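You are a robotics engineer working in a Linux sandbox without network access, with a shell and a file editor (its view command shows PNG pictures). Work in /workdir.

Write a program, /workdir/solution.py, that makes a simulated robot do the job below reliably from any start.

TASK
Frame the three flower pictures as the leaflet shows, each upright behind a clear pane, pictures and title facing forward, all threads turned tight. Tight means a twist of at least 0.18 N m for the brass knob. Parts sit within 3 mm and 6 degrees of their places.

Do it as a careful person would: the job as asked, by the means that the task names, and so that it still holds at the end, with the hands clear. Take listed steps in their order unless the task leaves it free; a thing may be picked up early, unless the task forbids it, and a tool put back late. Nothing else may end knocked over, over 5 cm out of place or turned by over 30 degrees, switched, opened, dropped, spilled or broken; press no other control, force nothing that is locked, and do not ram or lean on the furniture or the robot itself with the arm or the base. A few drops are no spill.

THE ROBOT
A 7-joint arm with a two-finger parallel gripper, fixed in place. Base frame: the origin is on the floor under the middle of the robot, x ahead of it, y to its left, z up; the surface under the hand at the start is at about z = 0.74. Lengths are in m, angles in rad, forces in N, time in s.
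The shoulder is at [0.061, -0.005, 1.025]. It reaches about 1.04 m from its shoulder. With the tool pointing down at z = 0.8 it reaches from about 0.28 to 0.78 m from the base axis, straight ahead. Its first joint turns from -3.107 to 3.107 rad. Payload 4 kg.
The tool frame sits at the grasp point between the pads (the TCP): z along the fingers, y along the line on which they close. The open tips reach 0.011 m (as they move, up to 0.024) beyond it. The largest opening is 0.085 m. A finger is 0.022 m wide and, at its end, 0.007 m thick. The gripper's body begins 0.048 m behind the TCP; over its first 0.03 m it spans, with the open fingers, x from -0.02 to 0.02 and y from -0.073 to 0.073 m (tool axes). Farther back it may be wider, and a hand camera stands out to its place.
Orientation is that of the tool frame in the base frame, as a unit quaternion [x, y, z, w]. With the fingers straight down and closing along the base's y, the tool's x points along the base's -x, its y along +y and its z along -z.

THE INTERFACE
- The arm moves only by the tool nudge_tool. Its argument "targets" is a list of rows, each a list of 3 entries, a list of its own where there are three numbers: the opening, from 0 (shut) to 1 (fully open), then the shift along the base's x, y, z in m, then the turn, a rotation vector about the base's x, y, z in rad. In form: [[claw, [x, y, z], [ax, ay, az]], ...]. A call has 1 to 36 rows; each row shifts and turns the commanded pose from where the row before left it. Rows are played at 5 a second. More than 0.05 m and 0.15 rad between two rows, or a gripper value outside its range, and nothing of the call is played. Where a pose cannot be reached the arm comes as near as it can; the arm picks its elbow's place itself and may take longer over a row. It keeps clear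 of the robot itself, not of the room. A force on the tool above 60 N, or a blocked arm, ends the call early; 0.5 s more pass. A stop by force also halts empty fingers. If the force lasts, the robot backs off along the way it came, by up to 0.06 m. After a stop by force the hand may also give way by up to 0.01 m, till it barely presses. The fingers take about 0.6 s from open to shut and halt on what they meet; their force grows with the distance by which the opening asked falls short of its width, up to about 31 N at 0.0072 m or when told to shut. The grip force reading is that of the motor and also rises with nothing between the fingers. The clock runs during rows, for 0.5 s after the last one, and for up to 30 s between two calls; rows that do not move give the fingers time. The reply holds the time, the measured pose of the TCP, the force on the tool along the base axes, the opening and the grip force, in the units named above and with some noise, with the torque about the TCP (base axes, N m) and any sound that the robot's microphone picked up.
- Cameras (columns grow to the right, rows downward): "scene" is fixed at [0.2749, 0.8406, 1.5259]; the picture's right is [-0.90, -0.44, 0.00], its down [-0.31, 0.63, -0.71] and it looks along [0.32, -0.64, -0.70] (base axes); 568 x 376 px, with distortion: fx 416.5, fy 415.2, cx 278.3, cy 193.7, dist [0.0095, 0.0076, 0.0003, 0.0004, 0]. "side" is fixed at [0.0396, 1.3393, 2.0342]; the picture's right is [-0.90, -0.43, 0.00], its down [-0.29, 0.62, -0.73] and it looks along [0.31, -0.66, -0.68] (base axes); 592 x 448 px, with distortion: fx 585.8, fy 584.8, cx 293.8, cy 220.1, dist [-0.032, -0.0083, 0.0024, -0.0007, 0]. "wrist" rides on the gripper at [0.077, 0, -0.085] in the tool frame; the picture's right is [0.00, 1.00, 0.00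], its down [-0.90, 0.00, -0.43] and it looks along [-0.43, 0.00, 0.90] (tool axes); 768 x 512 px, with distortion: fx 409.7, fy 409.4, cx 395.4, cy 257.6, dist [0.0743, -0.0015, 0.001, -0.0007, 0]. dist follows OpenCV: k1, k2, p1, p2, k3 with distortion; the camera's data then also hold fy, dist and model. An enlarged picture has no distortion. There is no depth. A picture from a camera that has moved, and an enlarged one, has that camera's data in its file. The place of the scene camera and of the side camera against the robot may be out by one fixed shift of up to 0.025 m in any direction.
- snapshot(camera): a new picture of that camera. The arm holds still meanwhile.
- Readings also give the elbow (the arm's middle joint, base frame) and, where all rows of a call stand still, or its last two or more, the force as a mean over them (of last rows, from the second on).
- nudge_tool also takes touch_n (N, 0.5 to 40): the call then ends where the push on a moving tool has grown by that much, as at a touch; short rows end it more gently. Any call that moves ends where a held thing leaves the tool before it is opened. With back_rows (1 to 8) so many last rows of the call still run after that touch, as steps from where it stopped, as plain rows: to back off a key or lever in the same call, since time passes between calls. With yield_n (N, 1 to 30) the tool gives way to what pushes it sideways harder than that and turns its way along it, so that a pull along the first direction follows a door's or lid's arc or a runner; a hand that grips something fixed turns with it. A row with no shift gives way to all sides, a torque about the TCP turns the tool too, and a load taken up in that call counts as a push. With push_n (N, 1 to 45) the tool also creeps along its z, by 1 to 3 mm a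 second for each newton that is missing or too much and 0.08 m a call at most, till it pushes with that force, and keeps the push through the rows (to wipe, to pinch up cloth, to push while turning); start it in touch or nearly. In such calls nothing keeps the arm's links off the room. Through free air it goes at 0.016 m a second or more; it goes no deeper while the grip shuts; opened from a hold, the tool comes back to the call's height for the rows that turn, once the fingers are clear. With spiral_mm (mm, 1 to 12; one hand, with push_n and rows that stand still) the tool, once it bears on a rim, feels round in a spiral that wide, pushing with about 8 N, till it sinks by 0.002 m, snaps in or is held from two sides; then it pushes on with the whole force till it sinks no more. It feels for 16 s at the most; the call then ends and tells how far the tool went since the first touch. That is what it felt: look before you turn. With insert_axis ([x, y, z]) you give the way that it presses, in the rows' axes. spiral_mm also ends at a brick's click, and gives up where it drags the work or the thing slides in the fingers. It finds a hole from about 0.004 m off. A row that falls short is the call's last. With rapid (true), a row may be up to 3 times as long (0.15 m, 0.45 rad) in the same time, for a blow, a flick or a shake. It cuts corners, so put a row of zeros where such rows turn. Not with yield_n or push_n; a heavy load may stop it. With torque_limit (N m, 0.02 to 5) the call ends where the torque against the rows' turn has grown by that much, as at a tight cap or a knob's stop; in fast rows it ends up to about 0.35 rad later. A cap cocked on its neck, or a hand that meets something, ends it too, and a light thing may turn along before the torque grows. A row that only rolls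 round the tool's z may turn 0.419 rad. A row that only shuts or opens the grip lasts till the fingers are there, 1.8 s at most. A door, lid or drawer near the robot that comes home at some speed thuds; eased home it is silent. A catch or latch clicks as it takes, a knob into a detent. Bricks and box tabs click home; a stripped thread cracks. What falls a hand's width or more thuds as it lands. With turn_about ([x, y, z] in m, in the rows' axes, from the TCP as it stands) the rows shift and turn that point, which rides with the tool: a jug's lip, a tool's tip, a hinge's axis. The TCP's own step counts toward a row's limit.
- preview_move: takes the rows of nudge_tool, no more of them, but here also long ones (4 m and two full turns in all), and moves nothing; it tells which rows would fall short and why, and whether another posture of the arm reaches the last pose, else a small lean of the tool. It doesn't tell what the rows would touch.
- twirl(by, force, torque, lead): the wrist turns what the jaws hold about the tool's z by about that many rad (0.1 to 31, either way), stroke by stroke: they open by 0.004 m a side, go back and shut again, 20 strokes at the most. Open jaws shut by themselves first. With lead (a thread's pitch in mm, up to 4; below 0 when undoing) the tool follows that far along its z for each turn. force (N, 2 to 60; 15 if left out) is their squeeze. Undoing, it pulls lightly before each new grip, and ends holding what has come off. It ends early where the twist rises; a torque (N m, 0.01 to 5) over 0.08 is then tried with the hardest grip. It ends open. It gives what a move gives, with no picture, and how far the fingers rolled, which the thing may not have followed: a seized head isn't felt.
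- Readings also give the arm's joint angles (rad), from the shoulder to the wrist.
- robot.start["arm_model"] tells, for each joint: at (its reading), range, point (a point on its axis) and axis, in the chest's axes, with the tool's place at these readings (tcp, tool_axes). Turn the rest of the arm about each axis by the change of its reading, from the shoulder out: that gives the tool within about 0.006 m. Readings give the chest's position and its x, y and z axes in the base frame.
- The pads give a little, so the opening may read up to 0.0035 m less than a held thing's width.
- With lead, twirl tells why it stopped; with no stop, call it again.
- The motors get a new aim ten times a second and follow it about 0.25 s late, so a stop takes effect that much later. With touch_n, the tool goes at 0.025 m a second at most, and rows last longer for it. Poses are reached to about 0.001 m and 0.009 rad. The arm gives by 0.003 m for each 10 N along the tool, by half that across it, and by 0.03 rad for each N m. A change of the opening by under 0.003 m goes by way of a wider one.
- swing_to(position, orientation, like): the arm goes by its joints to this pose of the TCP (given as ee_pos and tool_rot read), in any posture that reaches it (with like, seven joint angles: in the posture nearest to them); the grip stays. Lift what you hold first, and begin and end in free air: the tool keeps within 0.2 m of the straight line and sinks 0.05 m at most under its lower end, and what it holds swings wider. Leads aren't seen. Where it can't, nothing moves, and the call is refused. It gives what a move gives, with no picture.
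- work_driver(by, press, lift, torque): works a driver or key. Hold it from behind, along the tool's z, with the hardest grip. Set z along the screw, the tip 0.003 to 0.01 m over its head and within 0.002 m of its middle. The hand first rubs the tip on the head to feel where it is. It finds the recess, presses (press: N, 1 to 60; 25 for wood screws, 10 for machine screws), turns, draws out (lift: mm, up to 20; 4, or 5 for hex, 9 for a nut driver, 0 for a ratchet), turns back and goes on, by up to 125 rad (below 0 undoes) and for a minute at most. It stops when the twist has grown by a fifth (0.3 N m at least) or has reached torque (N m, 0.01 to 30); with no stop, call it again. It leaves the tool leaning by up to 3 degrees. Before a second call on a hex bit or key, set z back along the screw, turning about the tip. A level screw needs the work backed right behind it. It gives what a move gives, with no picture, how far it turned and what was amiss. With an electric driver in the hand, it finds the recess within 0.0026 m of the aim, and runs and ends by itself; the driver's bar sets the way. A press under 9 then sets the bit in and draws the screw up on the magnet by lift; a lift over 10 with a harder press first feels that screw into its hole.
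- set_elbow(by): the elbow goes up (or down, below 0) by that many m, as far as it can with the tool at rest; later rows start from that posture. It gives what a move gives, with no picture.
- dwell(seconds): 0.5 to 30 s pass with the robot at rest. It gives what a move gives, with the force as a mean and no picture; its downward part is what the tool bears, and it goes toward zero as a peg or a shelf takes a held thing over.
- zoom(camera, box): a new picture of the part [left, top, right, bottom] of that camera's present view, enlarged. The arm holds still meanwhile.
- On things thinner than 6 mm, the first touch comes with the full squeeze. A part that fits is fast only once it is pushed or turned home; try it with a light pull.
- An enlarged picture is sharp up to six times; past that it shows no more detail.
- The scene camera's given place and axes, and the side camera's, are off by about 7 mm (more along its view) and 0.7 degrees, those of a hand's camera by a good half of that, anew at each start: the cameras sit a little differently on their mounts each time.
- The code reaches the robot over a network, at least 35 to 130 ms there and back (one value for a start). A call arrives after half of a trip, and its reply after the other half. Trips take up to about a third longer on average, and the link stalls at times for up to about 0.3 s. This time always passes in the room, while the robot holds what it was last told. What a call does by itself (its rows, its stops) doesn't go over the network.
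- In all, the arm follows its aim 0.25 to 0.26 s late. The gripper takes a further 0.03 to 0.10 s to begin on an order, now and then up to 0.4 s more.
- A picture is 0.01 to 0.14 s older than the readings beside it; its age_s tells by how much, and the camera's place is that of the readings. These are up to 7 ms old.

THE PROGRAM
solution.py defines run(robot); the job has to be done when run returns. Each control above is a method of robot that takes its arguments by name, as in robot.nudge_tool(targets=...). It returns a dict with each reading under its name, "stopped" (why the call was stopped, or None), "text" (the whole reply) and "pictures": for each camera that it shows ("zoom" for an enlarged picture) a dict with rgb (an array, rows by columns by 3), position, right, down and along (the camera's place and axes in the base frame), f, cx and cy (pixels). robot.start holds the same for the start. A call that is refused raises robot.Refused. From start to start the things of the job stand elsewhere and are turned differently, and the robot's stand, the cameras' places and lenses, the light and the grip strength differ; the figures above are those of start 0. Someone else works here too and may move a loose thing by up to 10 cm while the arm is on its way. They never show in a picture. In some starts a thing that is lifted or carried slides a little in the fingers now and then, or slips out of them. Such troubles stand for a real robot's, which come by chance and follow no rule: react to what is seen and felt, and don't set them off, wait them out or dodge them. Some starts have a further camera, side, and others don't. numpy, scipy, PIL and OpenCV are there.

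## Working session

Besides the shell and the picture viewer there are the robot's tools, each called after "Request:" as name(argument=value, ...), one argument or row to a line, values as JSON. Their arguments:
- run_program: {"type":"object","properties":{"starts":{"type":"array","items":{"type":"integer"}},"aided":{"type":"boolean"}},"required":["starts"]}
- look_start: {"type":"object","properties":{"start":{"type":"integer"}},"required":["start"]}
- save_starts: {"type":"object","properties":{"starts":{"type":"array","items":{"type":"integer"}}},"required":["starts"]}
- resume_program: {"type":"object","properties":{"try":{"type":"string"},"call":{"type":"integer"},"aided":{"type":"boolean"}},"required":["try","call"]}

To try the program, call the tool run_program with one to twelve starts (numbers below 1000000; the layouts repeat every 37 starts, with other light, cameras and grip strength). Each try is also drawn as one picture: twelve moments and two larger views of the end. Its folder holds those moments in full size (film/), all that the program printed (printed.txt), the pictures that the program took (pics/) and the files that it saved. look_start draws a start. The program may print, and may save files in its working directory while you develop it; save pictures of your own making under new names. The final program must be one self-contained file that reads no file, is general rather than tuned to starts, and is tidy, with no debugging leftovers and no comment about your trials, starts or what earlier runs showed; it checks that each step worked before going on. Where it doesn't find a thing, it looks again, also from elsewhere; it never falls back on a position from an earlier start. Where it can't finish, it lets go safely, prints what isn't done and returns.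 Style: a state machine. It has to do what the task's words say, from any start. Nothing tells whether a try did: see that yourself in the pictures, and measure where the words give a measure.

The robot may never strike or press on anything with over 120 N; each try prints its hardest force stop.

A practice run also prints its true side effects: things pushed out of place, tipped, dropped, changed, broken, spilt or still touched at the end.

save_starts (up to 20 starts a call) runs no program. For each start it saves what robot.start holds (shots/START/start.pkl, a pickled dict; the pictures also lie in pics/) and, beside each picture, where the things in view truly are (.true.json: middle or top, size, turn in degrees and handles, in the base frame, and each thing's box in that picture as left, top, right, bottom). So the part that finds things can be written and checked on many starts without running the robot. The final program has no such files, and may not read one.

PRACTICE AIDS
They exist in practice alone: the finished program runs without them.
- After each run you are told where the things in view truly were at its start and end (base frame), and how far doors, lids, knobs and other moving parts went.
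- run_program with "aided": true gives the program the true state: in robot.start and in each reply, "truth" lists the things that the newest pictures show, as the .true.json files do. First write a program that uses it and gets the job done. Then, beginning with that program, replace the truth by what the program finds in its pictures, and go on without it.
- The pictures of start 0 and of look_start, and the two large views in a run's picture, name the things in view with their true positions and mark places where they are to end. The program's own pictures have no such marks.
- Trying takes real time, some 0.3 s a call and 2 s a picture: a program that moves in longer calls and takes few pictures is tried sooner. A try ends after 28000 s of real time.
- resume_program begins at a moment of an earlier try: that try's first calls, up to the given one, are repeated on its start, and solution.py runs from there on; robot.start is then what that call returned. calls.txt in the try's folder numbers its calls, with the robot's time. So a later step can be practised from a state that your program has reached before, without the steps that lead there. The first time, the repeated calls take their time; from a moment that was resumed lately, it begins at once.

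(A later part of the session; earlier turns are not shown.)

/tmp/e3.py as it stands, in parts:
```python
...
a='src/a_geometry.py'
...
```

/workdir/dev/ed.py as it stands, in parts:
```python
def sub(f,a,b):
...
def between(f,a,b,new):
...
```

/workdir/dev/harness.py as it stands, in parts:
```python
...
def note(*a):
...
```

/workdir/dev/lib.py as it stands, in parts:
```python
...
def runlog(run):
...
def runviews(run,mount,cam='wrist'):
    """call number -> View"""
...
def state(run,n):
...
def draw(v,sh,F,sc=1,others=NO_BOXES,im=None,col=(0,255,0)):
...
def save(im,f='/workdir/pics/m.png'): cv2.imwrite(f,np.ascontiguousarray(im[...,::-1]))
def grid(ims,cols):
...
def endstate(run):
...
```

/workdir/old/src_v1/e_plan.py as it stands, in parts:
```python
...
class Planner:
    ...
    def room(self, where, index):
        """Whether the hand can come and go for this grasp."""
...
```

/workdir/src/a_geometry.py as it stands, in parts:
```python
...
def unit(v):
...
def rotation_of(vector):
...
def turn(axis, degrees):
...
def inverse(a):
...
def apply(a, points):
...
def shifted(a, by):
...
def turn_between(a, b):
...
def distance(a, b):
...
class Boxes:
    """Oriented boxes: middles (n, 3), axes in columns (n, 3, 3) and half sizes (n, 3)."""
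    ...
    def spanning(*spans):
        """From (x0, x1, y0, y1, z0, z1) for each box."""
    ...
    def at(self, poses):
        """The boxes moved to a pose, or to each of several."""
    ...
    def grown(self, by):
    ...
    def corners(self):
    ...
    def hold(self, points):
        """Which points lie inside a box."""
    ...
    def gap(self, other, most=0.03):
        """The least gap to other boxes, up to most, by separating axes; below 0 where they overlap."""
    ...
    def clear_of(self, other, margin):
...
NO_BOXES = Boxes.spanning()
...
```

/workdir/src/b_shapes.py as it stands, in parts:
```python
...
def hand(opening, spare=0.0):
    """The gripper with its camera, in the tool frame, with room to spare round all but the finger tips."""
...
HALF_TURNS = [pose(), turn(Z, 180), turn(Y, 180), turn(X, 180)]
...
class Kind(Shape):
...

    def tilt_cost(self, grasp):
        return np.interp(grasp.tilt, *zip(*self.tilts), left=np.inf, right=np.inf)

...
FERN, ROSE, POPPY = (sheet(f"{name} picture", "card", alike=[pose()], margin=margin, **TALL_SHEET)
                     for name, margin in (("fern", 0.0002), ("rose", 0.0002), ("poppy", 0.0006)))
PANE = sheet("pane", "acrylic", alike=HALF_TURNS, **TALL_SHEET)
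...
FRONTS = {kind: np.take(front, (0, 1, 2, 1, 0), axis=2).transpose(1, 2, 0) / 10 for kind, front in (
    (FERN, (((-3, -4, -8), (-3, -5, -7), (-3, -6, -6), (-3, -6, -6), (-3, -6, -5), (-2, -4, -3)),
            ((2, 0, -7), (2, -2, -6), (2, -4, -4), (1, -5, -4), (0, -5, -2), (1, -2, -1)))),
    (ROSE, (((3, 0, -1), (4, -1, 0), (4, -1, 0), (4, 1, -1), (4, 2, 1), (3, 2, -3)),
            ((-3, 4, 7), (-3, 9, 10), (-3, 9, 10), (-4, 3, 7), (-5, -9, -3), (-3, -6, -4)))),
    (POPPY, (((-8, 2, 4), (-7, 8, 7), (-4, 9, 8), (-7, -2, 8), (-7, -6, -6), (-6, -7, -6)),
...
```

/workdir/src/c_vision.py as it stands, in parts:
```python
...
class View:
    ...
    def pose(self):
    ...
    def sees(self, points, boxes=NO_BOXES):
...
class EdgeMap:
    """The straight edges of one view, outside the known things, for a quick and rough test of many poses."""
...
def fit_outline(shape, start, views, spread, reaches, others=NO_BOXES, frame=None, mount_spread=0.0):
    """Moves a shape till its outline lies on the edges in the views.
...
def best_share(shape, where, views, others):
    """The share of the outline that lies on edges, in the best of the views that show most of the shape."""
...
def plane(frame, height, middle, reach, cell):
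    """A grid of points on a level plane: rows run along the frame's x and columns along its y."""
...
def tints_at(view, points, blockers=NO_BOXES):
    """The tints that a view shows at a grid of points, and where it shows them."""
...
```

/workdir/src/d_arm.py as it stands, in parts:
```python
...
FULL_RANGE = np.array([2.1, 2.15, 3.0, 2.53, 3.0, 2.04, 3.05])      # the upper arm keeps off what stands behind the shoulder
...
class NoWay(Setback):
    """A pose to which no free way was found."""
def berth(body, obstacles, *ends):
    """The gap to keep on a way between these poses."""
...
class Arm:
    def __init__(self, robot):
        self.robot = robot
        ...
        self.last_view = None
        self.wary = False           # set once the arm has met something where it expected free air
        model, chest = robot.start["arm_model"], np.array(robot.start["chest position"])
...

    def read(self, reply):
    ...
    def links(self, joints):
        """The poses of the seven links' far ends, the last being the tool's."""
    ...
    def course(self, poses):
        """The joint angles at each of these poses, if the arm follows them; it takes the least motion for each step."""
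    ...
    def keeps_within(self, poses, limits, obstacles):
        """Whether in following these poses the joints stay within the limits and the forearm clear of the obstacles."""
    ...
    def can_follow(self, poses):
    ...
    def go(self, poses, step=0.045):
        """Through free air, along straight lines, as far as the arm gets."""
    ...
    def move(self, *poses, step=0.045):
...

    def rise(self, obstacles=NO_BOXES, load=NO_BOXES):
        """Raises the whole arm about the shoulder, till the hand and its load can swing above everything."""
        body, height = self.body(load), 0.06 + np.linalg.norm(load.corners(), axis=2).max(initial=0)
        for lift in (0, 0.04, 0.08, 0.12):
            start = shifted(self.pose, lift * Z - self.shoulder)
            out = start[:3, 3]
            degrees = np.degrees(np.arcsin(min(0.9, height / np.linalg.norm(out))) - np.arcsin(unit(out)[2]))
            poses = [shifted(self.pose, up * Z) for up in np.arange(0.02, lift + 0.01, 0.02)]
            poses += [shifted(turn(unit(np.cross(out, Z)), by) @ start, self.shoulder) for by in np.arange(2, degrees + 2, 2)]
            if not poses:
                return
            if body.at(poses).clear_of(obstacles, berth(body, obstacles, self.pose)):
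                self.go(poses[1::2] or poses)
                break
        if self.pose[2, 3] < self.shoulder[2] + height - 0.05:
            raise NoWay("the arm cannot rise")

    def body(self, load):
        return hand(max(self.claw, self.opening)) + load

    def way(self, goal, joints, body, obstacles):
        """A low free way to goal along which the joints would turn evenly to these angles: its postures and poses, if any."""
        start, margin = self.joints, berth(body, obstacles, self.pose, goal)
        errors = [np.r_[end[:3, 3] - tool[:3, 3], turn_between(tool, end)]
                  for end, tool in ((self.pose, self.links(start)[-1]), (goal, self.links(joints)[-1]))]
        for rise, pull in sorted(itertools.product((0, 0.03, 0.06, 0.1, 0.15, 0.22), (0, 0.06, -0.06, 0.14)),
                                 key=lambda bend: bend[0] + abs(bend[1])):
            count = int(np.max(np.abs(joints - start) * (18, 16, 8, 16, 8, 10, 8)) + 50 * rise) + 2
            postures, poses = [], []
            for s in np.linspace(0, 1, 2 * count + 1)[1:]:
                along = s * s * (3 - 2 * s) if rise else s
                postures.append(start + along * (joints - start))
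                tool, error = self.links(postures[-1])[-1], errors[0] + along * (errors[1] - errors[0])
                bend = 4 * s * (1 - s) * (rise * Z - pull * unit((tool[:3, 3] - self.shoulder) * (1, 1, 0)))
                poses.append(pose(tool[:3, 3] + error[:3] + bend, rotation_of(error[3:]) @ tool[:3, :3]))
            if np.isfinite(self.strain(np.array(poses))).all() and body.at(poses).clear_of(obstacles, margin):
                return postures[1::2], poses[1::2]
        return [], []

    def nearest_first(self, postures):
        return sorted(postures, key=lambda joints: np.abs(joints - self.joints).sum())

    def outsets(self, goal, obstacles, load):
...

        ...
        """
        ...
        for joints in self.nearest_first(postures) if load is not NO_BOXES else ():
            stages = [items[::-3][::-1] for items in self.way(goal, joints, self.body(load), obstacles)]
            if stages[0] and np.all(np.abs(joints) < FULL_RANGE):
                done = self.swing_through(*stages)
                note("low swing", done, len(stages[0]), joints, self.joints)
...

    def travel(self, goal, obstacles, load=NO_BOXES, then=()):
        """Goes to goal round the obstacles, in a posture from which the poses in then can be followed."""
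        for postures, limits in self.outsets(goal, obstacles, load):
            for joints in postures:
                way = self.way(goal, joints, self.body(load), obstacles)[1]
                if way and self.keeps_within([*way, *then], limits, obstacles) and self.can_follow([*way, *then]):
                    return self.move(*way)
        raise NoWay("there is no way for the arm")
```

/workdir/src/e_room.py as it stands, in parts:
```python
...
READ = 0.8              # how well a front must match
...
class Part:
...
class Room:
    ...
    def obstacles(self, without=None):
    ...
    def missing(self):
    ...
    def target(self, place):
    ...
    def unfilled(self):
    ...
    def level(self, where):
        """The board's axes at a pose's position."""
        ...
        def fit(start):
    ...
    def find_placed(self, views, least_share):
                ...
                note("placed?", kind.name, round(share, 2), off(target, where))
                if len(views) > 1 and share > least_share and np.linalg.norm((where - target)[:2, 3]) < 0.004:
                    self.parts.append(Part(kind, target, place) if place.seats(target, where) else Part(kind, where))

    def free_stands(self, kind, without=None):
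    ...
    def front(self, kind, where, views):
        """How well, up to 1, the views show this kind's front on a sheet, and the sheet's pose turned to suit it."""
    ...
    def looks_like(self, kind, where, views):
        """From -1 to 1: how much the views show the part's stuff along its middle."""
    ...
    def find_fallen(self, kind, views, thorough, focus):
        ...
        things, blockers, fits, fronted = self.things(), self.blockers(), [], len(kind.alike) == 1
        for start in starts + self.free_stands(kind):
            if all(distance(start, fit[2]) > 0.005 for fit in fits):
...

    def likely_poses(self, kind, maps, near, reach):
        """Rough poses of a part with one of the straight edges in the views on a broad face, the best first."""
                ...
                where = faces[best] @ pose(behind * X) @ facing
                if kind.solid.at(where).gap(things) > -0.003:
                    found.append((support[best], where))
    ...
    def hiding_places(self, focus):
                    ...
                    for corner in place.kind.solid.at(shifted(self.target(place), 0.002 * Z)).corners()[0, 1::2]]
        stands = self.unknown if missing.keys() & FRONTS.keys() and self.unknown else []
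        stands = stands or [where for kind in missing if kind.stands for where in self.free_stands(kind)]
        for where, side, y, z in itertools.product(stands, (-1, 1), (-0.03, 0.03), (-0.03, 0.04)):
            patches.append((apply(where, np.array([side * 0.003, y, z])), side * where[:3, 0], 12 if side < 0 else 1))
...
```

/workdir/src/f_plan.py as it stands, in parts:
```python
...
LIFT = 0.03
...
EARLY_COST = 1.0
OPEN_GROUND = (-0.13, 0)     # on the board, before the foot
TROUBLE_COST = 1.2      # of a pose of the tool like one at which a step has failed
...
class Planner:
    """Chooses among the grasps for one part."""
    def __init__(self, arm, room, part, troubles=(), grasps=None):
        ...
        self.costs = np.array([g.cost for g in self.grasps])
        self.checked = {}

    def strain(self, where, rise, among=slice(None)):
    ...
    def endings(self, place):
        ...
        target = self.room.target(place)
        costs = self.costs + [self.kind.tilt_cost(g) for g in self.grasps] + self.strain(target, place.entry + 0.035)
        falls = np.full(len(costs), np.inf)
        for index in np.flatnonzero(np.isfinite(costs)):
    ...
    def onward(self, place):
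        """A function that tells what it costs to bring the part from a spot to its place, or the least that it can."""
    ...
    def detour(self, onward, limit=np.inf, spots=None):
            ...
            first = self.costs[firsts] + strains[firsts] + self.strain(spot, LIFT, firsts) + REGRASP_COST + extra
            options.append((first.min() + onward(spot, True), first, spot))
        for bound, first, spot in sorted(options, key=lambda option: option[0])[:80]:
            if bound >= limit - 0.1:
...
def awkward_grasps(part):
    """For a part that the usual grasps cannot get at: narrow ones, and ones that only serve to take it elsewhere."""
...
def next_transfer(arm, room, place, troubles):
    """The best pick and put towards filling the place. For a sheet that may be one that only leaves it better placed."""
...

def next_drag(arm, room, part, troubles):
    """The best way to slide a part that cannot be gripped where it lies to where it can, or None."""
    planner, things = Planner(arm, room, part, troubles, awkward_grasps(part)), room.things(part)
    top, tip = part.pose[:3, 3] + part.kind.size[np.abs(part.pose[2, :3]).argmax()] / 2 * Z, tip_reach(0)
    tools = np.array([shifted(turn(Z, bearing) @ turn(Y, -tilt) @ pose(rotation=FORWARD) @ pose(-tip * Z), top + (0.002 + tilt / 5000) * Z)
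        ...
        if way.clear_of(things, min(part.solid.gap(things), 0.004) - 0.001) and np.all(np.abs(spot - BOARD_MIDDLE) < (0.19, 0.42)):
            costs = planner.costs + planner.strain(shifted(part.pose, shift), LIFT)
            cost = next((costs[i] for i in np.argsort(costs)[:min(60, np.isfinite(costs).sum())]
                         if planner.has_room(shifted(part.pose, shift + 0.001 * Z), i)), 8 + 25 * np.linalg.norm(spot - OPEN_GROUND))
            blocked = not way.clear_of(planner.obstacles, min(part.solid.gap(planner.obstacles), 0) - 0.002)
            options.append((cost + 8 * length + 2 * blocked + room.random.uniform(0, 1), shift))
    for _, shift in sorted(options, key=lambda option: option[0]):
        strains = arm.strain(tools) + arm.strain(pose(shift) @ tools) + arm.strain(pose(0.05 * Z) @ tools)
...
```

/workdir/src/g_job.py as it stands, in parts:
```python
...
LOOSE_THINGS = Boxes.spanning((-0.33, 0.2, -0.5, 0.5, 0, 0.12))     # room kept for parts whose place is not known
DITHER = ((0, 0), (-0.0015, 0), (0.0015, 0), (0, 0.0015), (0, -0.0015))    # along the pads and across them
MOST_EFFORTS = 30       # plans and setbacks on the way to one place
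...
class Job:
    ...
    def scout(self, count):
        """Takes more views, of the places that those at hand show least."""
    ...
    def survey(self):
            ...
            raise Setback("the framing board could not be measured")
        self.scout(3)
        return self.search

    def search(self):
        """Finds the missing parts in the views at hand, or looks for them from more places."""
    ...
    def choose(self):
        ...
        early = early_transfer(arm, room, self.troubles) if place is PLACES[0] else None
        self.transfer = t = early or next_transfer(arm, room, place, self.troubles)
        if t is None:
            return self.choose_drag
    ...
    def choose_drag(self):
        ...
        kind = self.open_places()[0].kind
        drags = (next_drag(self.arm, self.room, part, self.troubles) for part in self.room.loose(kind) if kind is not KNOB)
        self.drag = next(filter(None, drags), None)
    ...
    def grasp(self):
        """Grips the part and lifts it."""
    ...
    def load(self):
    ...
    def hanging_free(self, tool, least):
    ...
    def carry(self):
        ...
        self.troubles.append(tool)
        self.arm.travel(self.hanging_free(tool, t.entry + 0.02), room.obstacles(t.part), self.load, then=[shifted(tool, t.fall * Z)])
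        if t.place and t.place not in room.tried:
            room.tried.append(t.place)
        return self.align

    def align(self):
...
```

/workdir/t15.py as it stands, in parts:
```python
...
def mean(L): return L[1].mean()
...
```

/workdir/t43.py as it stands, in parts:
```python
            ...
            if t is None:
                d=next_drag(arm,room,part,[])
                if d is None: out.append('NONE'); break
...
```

```bash
cd /workdir && cat dev/ed.py && cat > t57.py <<'EOF'
# candidates of find_fallen in real searches, kept with their views' numbers
exec(open('dev/lib.py').read())
import re
QUIET=1
out=[]
for run in sys.argv[2:]:
    d=runlog(run); S=endstate(run); V=runviews(run,S['arm'].mount); last=0; cnt=0
    for l in open(f'runs/{run}/notes.txt'):
        n=int(l.split()[0][1:]) if l.startswith('#') else 0
        if 'SETBACK' in l or 'dragged' in l or ' plan ' in l: last=n; cnt=0
        m=re.search(r't\d+ fallen (\w+) picture',l)
        if not m: continue
        cnt+=1
        if cnt not in (1,3): continue
        kind={'fern':FERN,'rose':ROSE,'poppy':POPPY}[m[1]]
        ks=[k for k in V if last<k<=n][-8:]
        if len(ks)<4: continue
        s=state(run,n-1); r=s['room']; r.parts=[p for p in r.parts if p.kind is not kind or p.place]
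        tr=[np.array(x['centre']) for k in ks for x in V[k].truth if m[1] in x['name']]
        focus=s['focus']; near=r.board[:3,3] if focus is None else focus
        patch=plane(r.level(pose(near)),0,(0,0),(.1,.1),.05).reshape(-1,3)
        ks=sorted(ks,key=lambda k:-V[k].sees(patch,V[k].hand).sum())[:6]; views=[V[k] for k in ks]
        opaque=sum((p.solid.grown(.001) for p in r.parts if p.kind is not PANE and cnt==1),NO_BOXES)
        starts=r.likely_poses(kind,[EdgeMap(v,opaque) for v in views],near,.55 if focus is None else .3)
        things,blockers,fits=r.things(),r.blockers(),[]
        for st in starts+r.free_stands(kind):
            if all(distance(st,f[1])>.005 for f in fits):
                w,share=fit_outline(kind,st,views,[.004]*3+[.06]*3,[.005,.003,.002,.001,.001],blockers)
                solid=kind.solid.at(w)
                if all(distance(w,p.pose)>.008 for p in r.parts) and solid.gap(things)>-.003 and solid.gap(r.obstacles())<.002:
                    fits.append((share,w,best_share(kind,w,views,blockers),r.front(kind,w,views)[0]))
        out.append((run,n,m[1],ks,tr[-1] if tr else None,fits)); print(run,n,len(fits),flush=True)
        pickle.dump(out,open(f'dev/cands{sys.argv[1]}.pkl','wb'))
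EOF
(timeout 570 python t57.py 0 023_start0 023_start1 023_start2 023_start5 > /tmp/a.txt 2>&1 & timeout 570 python t57.py 1 023_start7 023_start12 023_start19 023_start16 > /tmp/b.txt 2>&1; wait); tail -3 /tmp/a.txt /tmp/b.txt; wc -l /tmp/a.txt /tmp/b.txt
```

```text
def sub(f,a,b):
    f='/workdir/'+f; s=open(f).read(); assert s.count(a)==1,(f,s.count(a),a[:80]); open(f,'w').write(s.replace(a,b))
def between(f,a,b,new):
    f='/workdir/'+f; s=open(f).read(); assert s.count(a)==1,(f,s.count(a),a); i=s.index(a); j=s.index(b,i+1) if b else len(s); open(f,'w').write(s[:i]+new+s[j:])
  27 /tmp/a.txt
  33 /tmp/b.txt
  60 totaltail: option used in invalid context -- 3
```

```bash
cd /workdir && tail -n2 /tmp/a.txt; tail -n2 /tmp/b.txt; cat > t58.py <<'EOF'
exec(open('dev/lib.py').read())
QUIET=1
C=pickle.load(open('dev/cands0.pkl','rb'))+pickle.load(open('dev/cands1.pkl','rb'))
cur=None; tiles=[]
for run,n,nm,ks,tr,fits in C:
    if run!=cur: S=endstate(run); V=runviews(run,S['arm'].mount); cur=run
    kind={'fern':FERN,'rose':ROSE,'poppy':POPPY}[nm]; r=state(run,n-1)['room']; r.parts=[p for p in r.parts if p.kind is not kind or p.place]; bl=r.blockers()
    true=[f for f in fits if tr is not None and np.linalg.norm(f[1][:3,3]-tr)<.005]
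    false=[f for f in fits if tr is None or np.linalg.norm(f[1][:3,3]-tr)>.02]
    for tag,F in (('T',true),('F',false)):
        if not F: continue
        sh,w,bs,m=max(F,key=lambda f:f[0]+f[2])
        if tag=='F' and sh+bs<1.15: continue
        z,y=np.meshgrid(np.linspace(.048,-.048,12),np.linspace(.033,-.033,9),indexing='ij'); P=apply(w,np.stack([0*y,y,z],-1)); rows=[]
        for k in ks:
            v=V[k]; seen=v.sees(P.reshape(-1,3),v.hand+bl); c=w[:3,0]@unit(v.eye-w[:3,3])
            if seen.mean()>.3 and abs(c)>.25:
                t=(tints_at(v,P)[0].reshape(-1,3)-r.tint)[seen]; med=np.median(t,0); rows.append((np.mean(np.abs(t-med)[:,1:].max(1)<.1),*med,seen.mean()))
        rows=np.array(sorted(rows,reverse=True)).round(2)
        if tag=='F' or m<.8: print(tag,run[4:],n,nm,f'{sh:.2f} {bs:.2f} m{m:.2f}',rows[:2].tolist())
EOF
python t58.py
```

```text
023_start2 481 9
023_start2 509 17
023_start19 260 13
023_start19 289 12
F start0 332 poppy 0.61 0.78 m0.38 [[0.51, -0.56, 0.19, 0.13, 1.0], [0.34, -0.5, 0.21, 0.1, 0.7]]
F start0 375 poppy 0.65 0.85 m0.51 [[0.65, -0.79, 0.19, 0.14, 1.0], [0.47, -0.62, 0.16, 0.13, 0.69]]
F start0 417 poppy 0.59 0.75 m0.12 [[0.06, -0.18, -0.15, 0.04, 1.0], [0.04, -0.34, -0.15, 0.03, 0.99]]
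F start0 459 poppy 0.55 0.74 m0.13 [[0.58, -0.94, 0.07, 0.17, 1.0], [0.09, -0.25, -0.14, 0.08, 1.0]]
T start1 325 rose 0.73 0.86 m0.00 [[1.0, 0.03, -0.11, -0.03, 0.66], [1.0, 0.03, -0.11, -0.02, 0.81]]
F start2 330 rose 0.62 0.96 m0.02 [[0.67, -0.15, 0.04, -0.0, 0.45], [0.6, -0.28, 0.04, 0.01, 0.67]]
F start2 422 rose 0.52 0.69 m0.26 [[0.69, -0.8, 0.16, 0.15, 1.0], [0.62, -0.21, -0.02, 0.02, 0.75]]
T start7 239 fern 0.83 0.87 m0.07 [[1.0, 0.09, -0.1, -0.02, 1.0], [1.0, 0.09, -0.1, -0.02, 0.94]]
T start7 261 fern 0.43 0.52 m0.21 [[1.0, 0.15, -0.1, -0.03, 1.0], [1.0, 0.13, -0.09, -0.03, 1.0]]
F start7 323 fern 0.65 0.73 m0.00 [[0.59, -0.49, 0.17, 0.12, 0.58], [0.37, -0.45, 0.15, 0.09, 0.75]]
F start7 352 fern 0.59 0.87 m0.00 [[0.69, -0.53, 0.09, 0.02, 0.39], [0.54, -0.47, 0.0, 0.03, 0.34]]
F start7 382 fern 0.52 0.64 m0.24 [[0.74, -0.43, -0.07, 0.16, 0.84], [0.53, -1.09, 0.0, 0.16, 0.99]]
F start7 394 fern 0.59 0.70 m0.06 [[0.55, -0.72, 0.08, 0.13, 1.0], [0.54, -1.15, 0.19, 0.16, 1.0]]
F start7 425 fern 0.60 0.64 m0.25 [[0.52, -0.95, 0.14, 0.14, 1.0], [0.43, -0.85, 0.05, 0.16, 1.0]]
F start7 438 fern 0.56 0.75 m0.24 [[0.74, -0.74, -0.05, 0.16, 1.0], [0.49, -0.94, 0.03, 0.16, 1.0]]
F start7 466 fern 0.57 0.80 m0.25 [[0.43, -1.05, 0.15, 0.15, 1.0], [0.41, -0.87, 0.1, 0.13, 1.0]]
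F start7 507 rose 0.78 0.92 m0.00 [[1.0, 0.12, -0.1, -0.03, 1.0], [1.0, 0.07, -0.1, -0.02, 1.0]]
F start7 537 rose 0.81 0.85 m0.00 [[1.0, 0.11, -0.1, -0.03, 1.0], [1.0, 0.1, -0.1, -0.03, 1.0]]
T start7 559 rose 0.84 0.70 m0.02 [[1.0, 0.24, -0.11, -0.02, 0.41], [1.0, 0.11, -0.1, -0.02, 1.0]]
F start7 559 rose 0.79 0.90 m0.00 [[1.0, 0.17, -0.1, -0.03, 1.0], [1.0, 0.08, -0.1, -0.03, 1.0]]
F start7 581 rose 0.81 0.97 m0.00 [[1.0, 0.14, -0.1, -0.03, 1.0], [1.0, 0.07, -0.1, -0.03, 1.0]]
T start7 603 rose 0.76 0.71 m0.03 [[1.0, 0.14, -0.11, -0.02, 0.87], [1.0, 0.13, -0.1, -0.02, 0.84]]
F start7 603 rose 0.79 0.95 m0.00 [[1.0, 0.09, -0.1, -0.03, 1.0], [1.0, 0.06, -0.1, -0.03, 1.0]]
T start12 51 rose 0.00 0.00 m0.00 []
F start12 51 rose 0.55 0.92 m0.23 [[0.82, 0.18, -0.49, -0.02, 0.92], [0.78, 0.28, -0.49, -0.03, 0.74]]
F start12 352 rose 0.58 0.92 m0.17 [[0.81, 0.15, -0.24, 0.01, 0.92], [0.6, -0.08, -0.26, 0.01, 0.92]]
F start12 387 rose 0.51 0.83 m0.19 [[0.8, 0.04, -0.24, 0.01, 0.92], [0.62, 0.02, -0.25, 0.01, 0.92]]
F start12 435 rose 0.62 0.58 m0.10 [[0.91, 0.13, -0.23, 0.01, 0.92], [0.73, 0.18, -0.46, 0.01, 0.92]]
F start12 505 poppy 0.62 0.61 m0.43 [[0.91, 0.13, -0.24, 0.01, 0.92], [0.76, 0.14, -0.46, 0.01, 0.92]]
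T start12 563 poppy 0.80 0.93 m0.40 [[0.81, -0.29, -0.38, 0.04, 1.0], [0.75, -0.26, -0.42, 0.05, 1.0]]
```

```bash
cd /workdir && cat > /tmp/x.py <<'EOF'
exec(open('dev/lib.py').read())
QUIET=1
run='023_start12'; S=endstate(run); V=runviews(run,S['arm'].mount); r=S['room']
w=r.board@pose((-.18,.27,.056))
ims=[]
for k in [k for k in V if k<=30]:
    v=V[k]; print(k,v.sees(apply(w,ROSE.outline[:,:3]),v.hand).mean().round(2), apply(inverse(r.board),v.eye))
    ims.append(cv2.resize(draw(v,ROSE,w,1),None,fx=.45,fy=.45,interpolation=cv2.INTER_AREA))
save(grid(ims,4))
EOF
python /tmp/x.py
```

```text
5 0.0 [-0.069 -0.238  0.4  ]
8 0.56 [-0.06  -0.123  0.309]
11 0.37 [-0.061  0.013  0.402]
14 0.39 [-0.084  0.239  0.397]
17 0.0 [ 0.039 -0.015  0.312]
22 0.78 [-0.366  0.306  0.331]
26 0.0 [-0.168 -0.351  0.286]
30 0.0 [-0.265 -0.133  0.3  ]
```

View /workdir/pics/m.png

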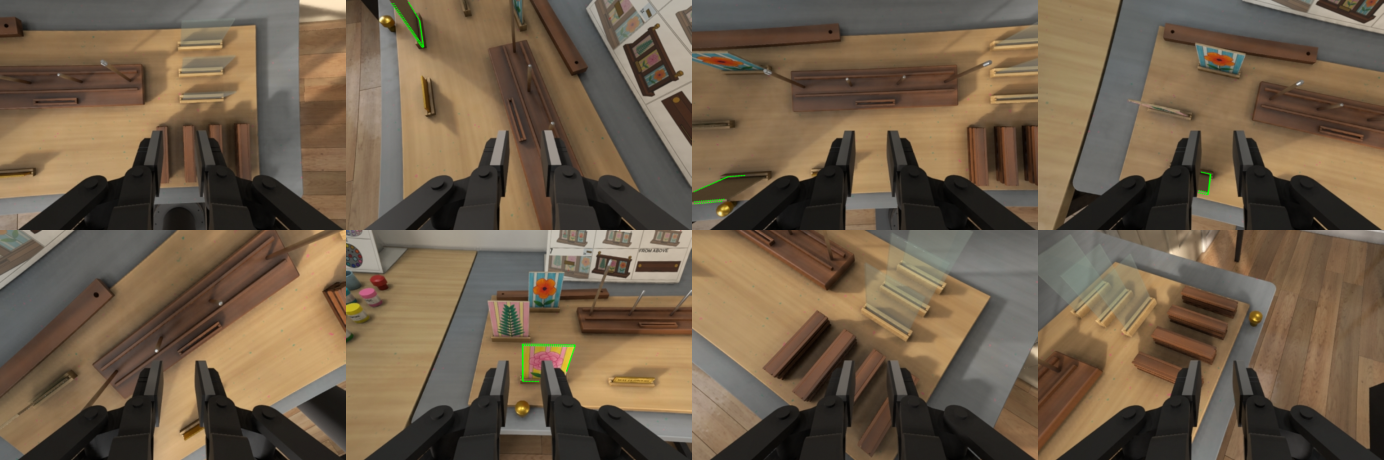

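```bash
cd /workdir && cat > /tmp/e.py <<'EOF'
exec(open('/workdir/dev/ed.py').read())
R='src/e_room.py'
sub(R,'''        stands = self.unknown if missing.keys() & FRONTS.keys() and self.unknown else []
        stands = stands or [where for kind in missing if kind.stands for where in self.free_stands(kind)]
''','''        stands = [where for kind in missing if kind.stands for where in self.free_stands(kind)]
''')
sub(R,'''                if len(views) > 1 and share > least_share and np.linalg.norm((where - target)[:2, 3]) < 0.004:
''','''                shows = self.front(kind, where, views)[0] > READ if kind in FRONTS else kind is not PANE or share > 0.68
                if len(views) > 1 and shows and share > least_share and np.linalg.norm((where - target)[:2, 3]) < 0.004:
''')
between(R,'''        for start in starts + self.free_stands(kind):''','''    def likely_poses(''','''        slots = [self.target(place) for place in self.unfilled() if kind.stands and place.kind.stands is kind.stands]
        for start in starts + slots + self.free_stands(kind):
            if all(distance(start, fit[3]) > 0.005 for fit in fits):
                where, share = fit_outline(kind, start, views, [0.004] * 3 + [0.06] * 3, [0.005, 0.003, 0.002, 0.001, 0.001], blockers)
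                solid, apart = kind.solid.at(where), all(distance(where, p.pose) > 0.008 for p in self.parts)
                if apart and solid.gap(things) > -0.0045 and solid.gap(self.obstacles()) < 0.002:
                    match, turned = self.front(kind, where, views) if fronted and share > 0.4 else (0.0, where)
                    share = (share + best_share(kind, where, views, blockers)) / 2
                    borne_out = match > READ or self.has_colour(kind, where, views)
                    fits.append((borne_out, share + 0.18 * (borne_out and kind in FRONTS or match > READ), match > READ, turned))
        note("fallen", kind.name, [(int(b), round(float(s), 2), int(m), apply(inverse(self.board), w[:3, 3]), w[2, :3].round(2)) for b, s, m, w in sorted(fits, key=lambda fit: -fit[1])[:2]])
        if fits:
            borne_out, share, read, where = max(fits, key=lambda fit: fit[1] + 0.1 * fit[0])
            if not read:
                eye = np.mean([view.eye for view in views], axis=0)
                where = max(where @ np.array(HALF_TURNS), key=lambda a: fronted * a[:3, 0] @ (eye - a[:3, 3]) + a[2, 2])
            part = Part(kind, where, unread=fronted and not read)
            (self.parts if borne_out and share > (0.63 if thorough else 0.68) else self.doubtful).append(part)

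    def has_colour(self, kind, where, views):
        """Whether the views show a wooden part's stuff at this pose, or a picture's back: plain, and paler than the board."""
        if kind not in FRONTS:
            return kind.stuff != "walnut" or self.looks_like(kind, where, views) > 0.3
        points, blockers = plane(where @ turn(Y, 90), 0, (0, 0), (0.048, 0.032), 0.008), self.blockers()
        for view in views:
            seen = view.sees(points.reshape(-1, 3), view.hand + blockers)
            if seen.mean() > 0.5 and abs(where[:3, 0] @ unit(view.eye - where[:3, 3])) > 0.25:
                hues = (tints_at(view, points)[0] - self.tint).reshape(-1, 3)[seen, 1:]
                hue = np.median(hues, axis=0)
                if np.mean(np.abs(hues - hue).max(1) < 0.07) > 0.95 and -0.3 < hue[0] < -0.05:
                    return True
        return False

''')
sub(R,'''                if kind.solid.at(where).gap(things) > -0.003:''','''                if kind.solid.at(where).gap(things) > -0.0045:''')

A='src/d_arm.py'
sub(A,'''        self.wary = False  ''','''        self.safe_ground = NO_BOXES     # over which a load is best carried
        self.wary = False  ''')
between(A,'''    def rise(self''','''    def nearest_first(''','''    def rise(self, obstacles=NO_BOXES, load=NO_BOXES):
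        """Raises the whole arm about the shoulder, till the hand and its load can swing above everything."""
        body, height = self.body(load), 0.06 + np.linalg.norm(load.corners(), axis=2).max(initial=0)
        for lift in (0, 0.04, 0.08, 0.12):
            start = shifted(self.pose, lift * Z - self.shoulder)
            wrist = start[:3, 3] - self.hand_length * start[:3, 2]
            start = shifted(start, -max(np.linalg.norm(wrist) + 0.03 - self.upper_arm - self.forearm, 0) * unit(wrist * (1, 1, 0)))
            out = start[:3, 3]
            degrees = np.degrees(np.arcsin(min(0.9, height / np.linalg.norm(out))) - np.arcsin(unit(out)[2]))
            poses = [shifted(self.pose, s * (out + self.shoulder - self.pose[:3, 3])) for s in np.linspace(0, 1, 3 + int(50 * lift))[1:]]
            poses += [shifted(turn(unit(np.cross(out, Z)), by) @ start, self.shoulder) for by in np.arange(2, degrees + 2, 2)]
            if degrees <= 0 and not lift:
                return
            if body.at(poses).clear_of(obstacles, berth(body, obstacles, self.pose)):
                self.go(poses[1::2])
                break
        if self.pose[2, 3] < self.shoulder[2] + height - 0.05:
            raise NoWay("the arm cannot rise")

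    def body(self, load):
        return hand(max(self.claw, self.opening)) + load

    def way(self, goal, joints, obstacles, load):
        """A low free way to goal along which the joints would turn evenly to these angles: its cost, postures and poses."""
        start, body = self.joints, self.body(load)
        first, last = (np.r_[end[:3, 3] - tool[:3, 3], turn_between(tool, end)]
                       for end, tool in ((self.pose, self.links(start)[-1]), (goal, self.links(joints)[-1])))
        s = np.linspace(0, 1, 2 * int(np.max(np.abs(joints - start) * (18, 16, 8, 16, 8, 10, 8))) + 15)[1:, None]
        along = s * s * (3 - 2 * s)
        postures = start + along * (joints - start)
        tools = np.array([pose(tool[:3, 3] + error[:3], rotation_of(error[3:]) @ tool[:3, :3])
                          for tool, error in zip((self.links(p)[-1] for p in postures), first + along * (last - first))])
        outward, options = unit((tools[:, :3, 3] - self.shoulder) * (1, 1, 0)), []
        for rise, pull in itertools.product((0, 0.03, 0.06, 0.1, 0.15, 0.22), (0, 0.06, -0.06, 0.1, 0.14)):
            poses = tools.copy()
            poses[:, :3, 3] += 4 * s * (1 - s) * (rise * Z - pull * outward)
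            lengths = np.linalg.norm(np.diff(poses[:, :2, 3], axis=0), axis=1)
            risk = 0 if load is NO_BOXES else lengths @ (1.8 - 1.5 * self.safe_ground.hold(poses[1:, :3, 3]))
            options.append((rise + abs(pull) + risk, poses))
        margin = berth(body, obstacles, self.pose, goal)
        for cost, poses in sorted(options, key=lambda option: option[0]):
            if np.isfinite(self.strain(poses)).all() and body.at(poses).clear_of(obstacles, margin):
                return cost, postures[1::2], poses[1::2]
        return np.inf, [], []

''')
between(A,'''            stages = [items[::-3][::-1]''','''                done = self''','''            stages = [items[::-3][::-1] for items in self.way(goal, joints, obstacles, load)[1:]]
            if len(stages[0]) and np.all(np.abs(joints) < FULL_RANGE):
''')
between(A,'''            for joints in postures:
                way = self.way''','''        raise NoWay("there is no way for the arm")''','''            ways = (self.way(goal, joints, obstacles, load) for joints in postures)
            if load is not NO_BOXES:
                ways = sorted([self.way(goal, self.course([goal])[0], obstacles, load), *ways], key=lambda way: way[0])
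            for _, _, way in ways:
                if len(way) and self.keeps_within([*way, *then], limits, obstacles) and self.can_follow([*way, *then]):
                    return self.move(*way)
''')

J='src/g_job.py'
sub(J,'''DITHER = (''','''SAFE_GROUND = Boxes.spanning((-0.18, -0.08, -0.37, 0.37, 0, 1), (-0.18, 0.06, 0.22, 0.37, 0, 1), (-0.18, 0.06, -0.37, -0.22, 0, 1))
DITHER = (''')
sub(J,'''        self.scout(3)
''','''        self.arm.safe_ground = SAFE_GROUND.at(room.board)
        self.scout(3)
''')
sub(J,'''        self.arm.travel(self.hanging_free(tool, t.entry + 0.02), room.obstacles(t.part), self.load, then=[shifted(tool, t.fall * Z)])
        if t.place and t.place not in room.tried:
            room.tried.append(t.place)
''','''        if t.place and t.place not in room.tried:
            room.tried.append(t.place)
        self.arm.travel(self.hanging_free(tool, t.entry + 0.02), room.obstacles(t.part), self.load, then=[shifted(tool, t.fall * Z)])
''')
sub(J,'''        self.transfer = t = early or next_transfer(arm, room, place, self.troubles)
''','''        step = [other for other in places if other.kind in FRONTS] if place.kind in FRONTS else [place]
        self.transfer = t = early or next(filter(None, (next_transfer(arm, room, other, self.troubles) for other in step)), None)
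''')

P='src/f_plan.py'
sub(P,'''        costs = self.costs + [self.kind.tilt_cost(g) for g in self.grasps] + self.strain(target, place.entry + 0.035)
''','''        costs = self.costs + self.kind.tilt_cost([g.tilt for g in self.grasps]) * (1 + SHALLOW_COST * self.shallow) \\
            + self.strain(target, place.entry + 0.035)
''')
sub(P,'''        self.checked = {}
''','''        self.shallow = np.array([g.press > 0 for g in self.grasps])
        self.checked = {}
''')
sub(P,'''            options.append((first.min() + onward(spot, True), first, spot))
''','''            if self.kind.stands and abs(spot[2, 2]) > 0.99:
                up = spot[2] @ self.tools[firsts]
                first += SHALLOW_COST * self.shallow[firsts] * self.kind.tilt_cost(np.degrees(np.arctan2(up[:, 0], -up[:, 2])), 2)
            options.append((first.min() + onward(spot, True), first, spot))
''')
sub(P,'''OPEN_GROUND = ''','''SHALLOW_COST = 4        # a shallow grip gives way easily, so the camera had better see the sheet's lower end
OPEN_GROUND = ''')
sub('src/b_shapes.py','''    def tilt_cost(self, grasp):
        return np.interp(grasp.tilt, *zip(*self.tilts), left=np.inf, right=np.inf)''','''    def tilt_cost(self, degrees, beyond=np.inf):
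        return np.interp(degrees, *zip(*self.tilts), left=beyond, right=beyond)''')
between(P,'''            costs = planner.costs + planner.strain(shifted(part.pose, shift), LIFT)''','''    for _, shift in sorted(options''','''            blocked = not way.clear_of(planner.obstacles, min(part.solid.gap(planner.obstacles), 0) - 0.002)
            options.append((25 * np.linalg.norm(spot - OPEN_GROUND) + 3 * blocked + room.random.uniform(0, 1), shift))
''')
sub(P,'''    planner, things = Planner(arm, room, part, troubles, awkward_grasps(part)), room.things(part)
''','''    obstacles, things = room.obstacles(part), room.things(part)
''')
s=open(P).read(); i=s.index('def next_drag'); s=s[:i]+s[i:].replace('planner.obstacles','obstacles').replace('def next_drag(arm, room, part, troubles)','def next_drag(arm, room, part)').replace('to where it can, or None','towards open ground, or None'); open(P,'w').write(s)
sub(J,'next_drag(self.arm, self.room, part, self.troubles)','next_drag(self.arm, self.room, part)')
sub('t43.py','next_drag(arm,room,part,[])','next_drag(arm,room,part)')
EOF
python /tmp/e.py && grep -n "tilt_cost" src/*.py t*.py | grep -v "^src" | head; sed -n '/^def next_drag/,/^# ---/p' src/f_plan.py
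```

```text
def next_drag(arm, room, part):
    """The best way to slide a part that cannot be gripped where it lies towards open ground, or None."""
    obstacles, things = room.obstacles(part), room.things(part)
    top, tip = part.pose[:3, 3] + part.kind.size[np.abs(part.pose[2, :3]).argmax()] / 2 * Z, tip_reach(0)
    tools = np.array([shifted(turn(Z, bearing) @ turn(Y, -tilt) @ pose(rotation=FORWARD) @ pose(-tip * Z), top + (0.002 + tilt / 5000) * Z)
                      for bearing in range(0, 360, 15) for tilt in (0, 20, 35, 50)])
    options = []
    for length, bearing in itertools.product((0.03, 0.06, 0.1, 0.15), range(0, 360, 20)):
        shift = apply(turn(Z, bearing), length * X)
        way = part.kind.solid.at([shifted(part.pose, s * shift + 0.002 * Z) for s in np.linspace(0.2, 1, 9)])
        spot = apply(inverse(room.board), top + shift)[:2]
        if way.clear_of(things, min(part.solid.gap(things), 0.004) - 0.001) and np.all(np.abs(spot - BOARD_MIDDLE) < (0.19, 0.42)):
            blocked = not way.clear_of(obstacles, min(part.solid.gap(obstacles), 0) - 0.002)
            options.append((25 * np.linalg.norm(spot - OPEN_GROUND) + 3 * blocked + room.random.uniform(0, 1), shift))
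    for _, shift in sorted(options, key=lambda option: option[0]):
        strains = arm.strain(tools) + arm.strain(pose(shift) @ tools) + arm.strain(pose(0.05 * Z) @ tools)
        for tool in tools[np.argsort(strains)[:np.isfinite(strains).sum()]]:
            way = [shifted(tool, s * shift + rise * Z) for s in np.linspace(0, 1, 6) for rise in (0.003, 0.05)]
            if hand(0.0, 0.003).at(way).clear_of(obstacles, 0.001):
                return Drag(part, tool, shift)
    return None


# ---------------------------------------------------------------------------------- places to look from
```

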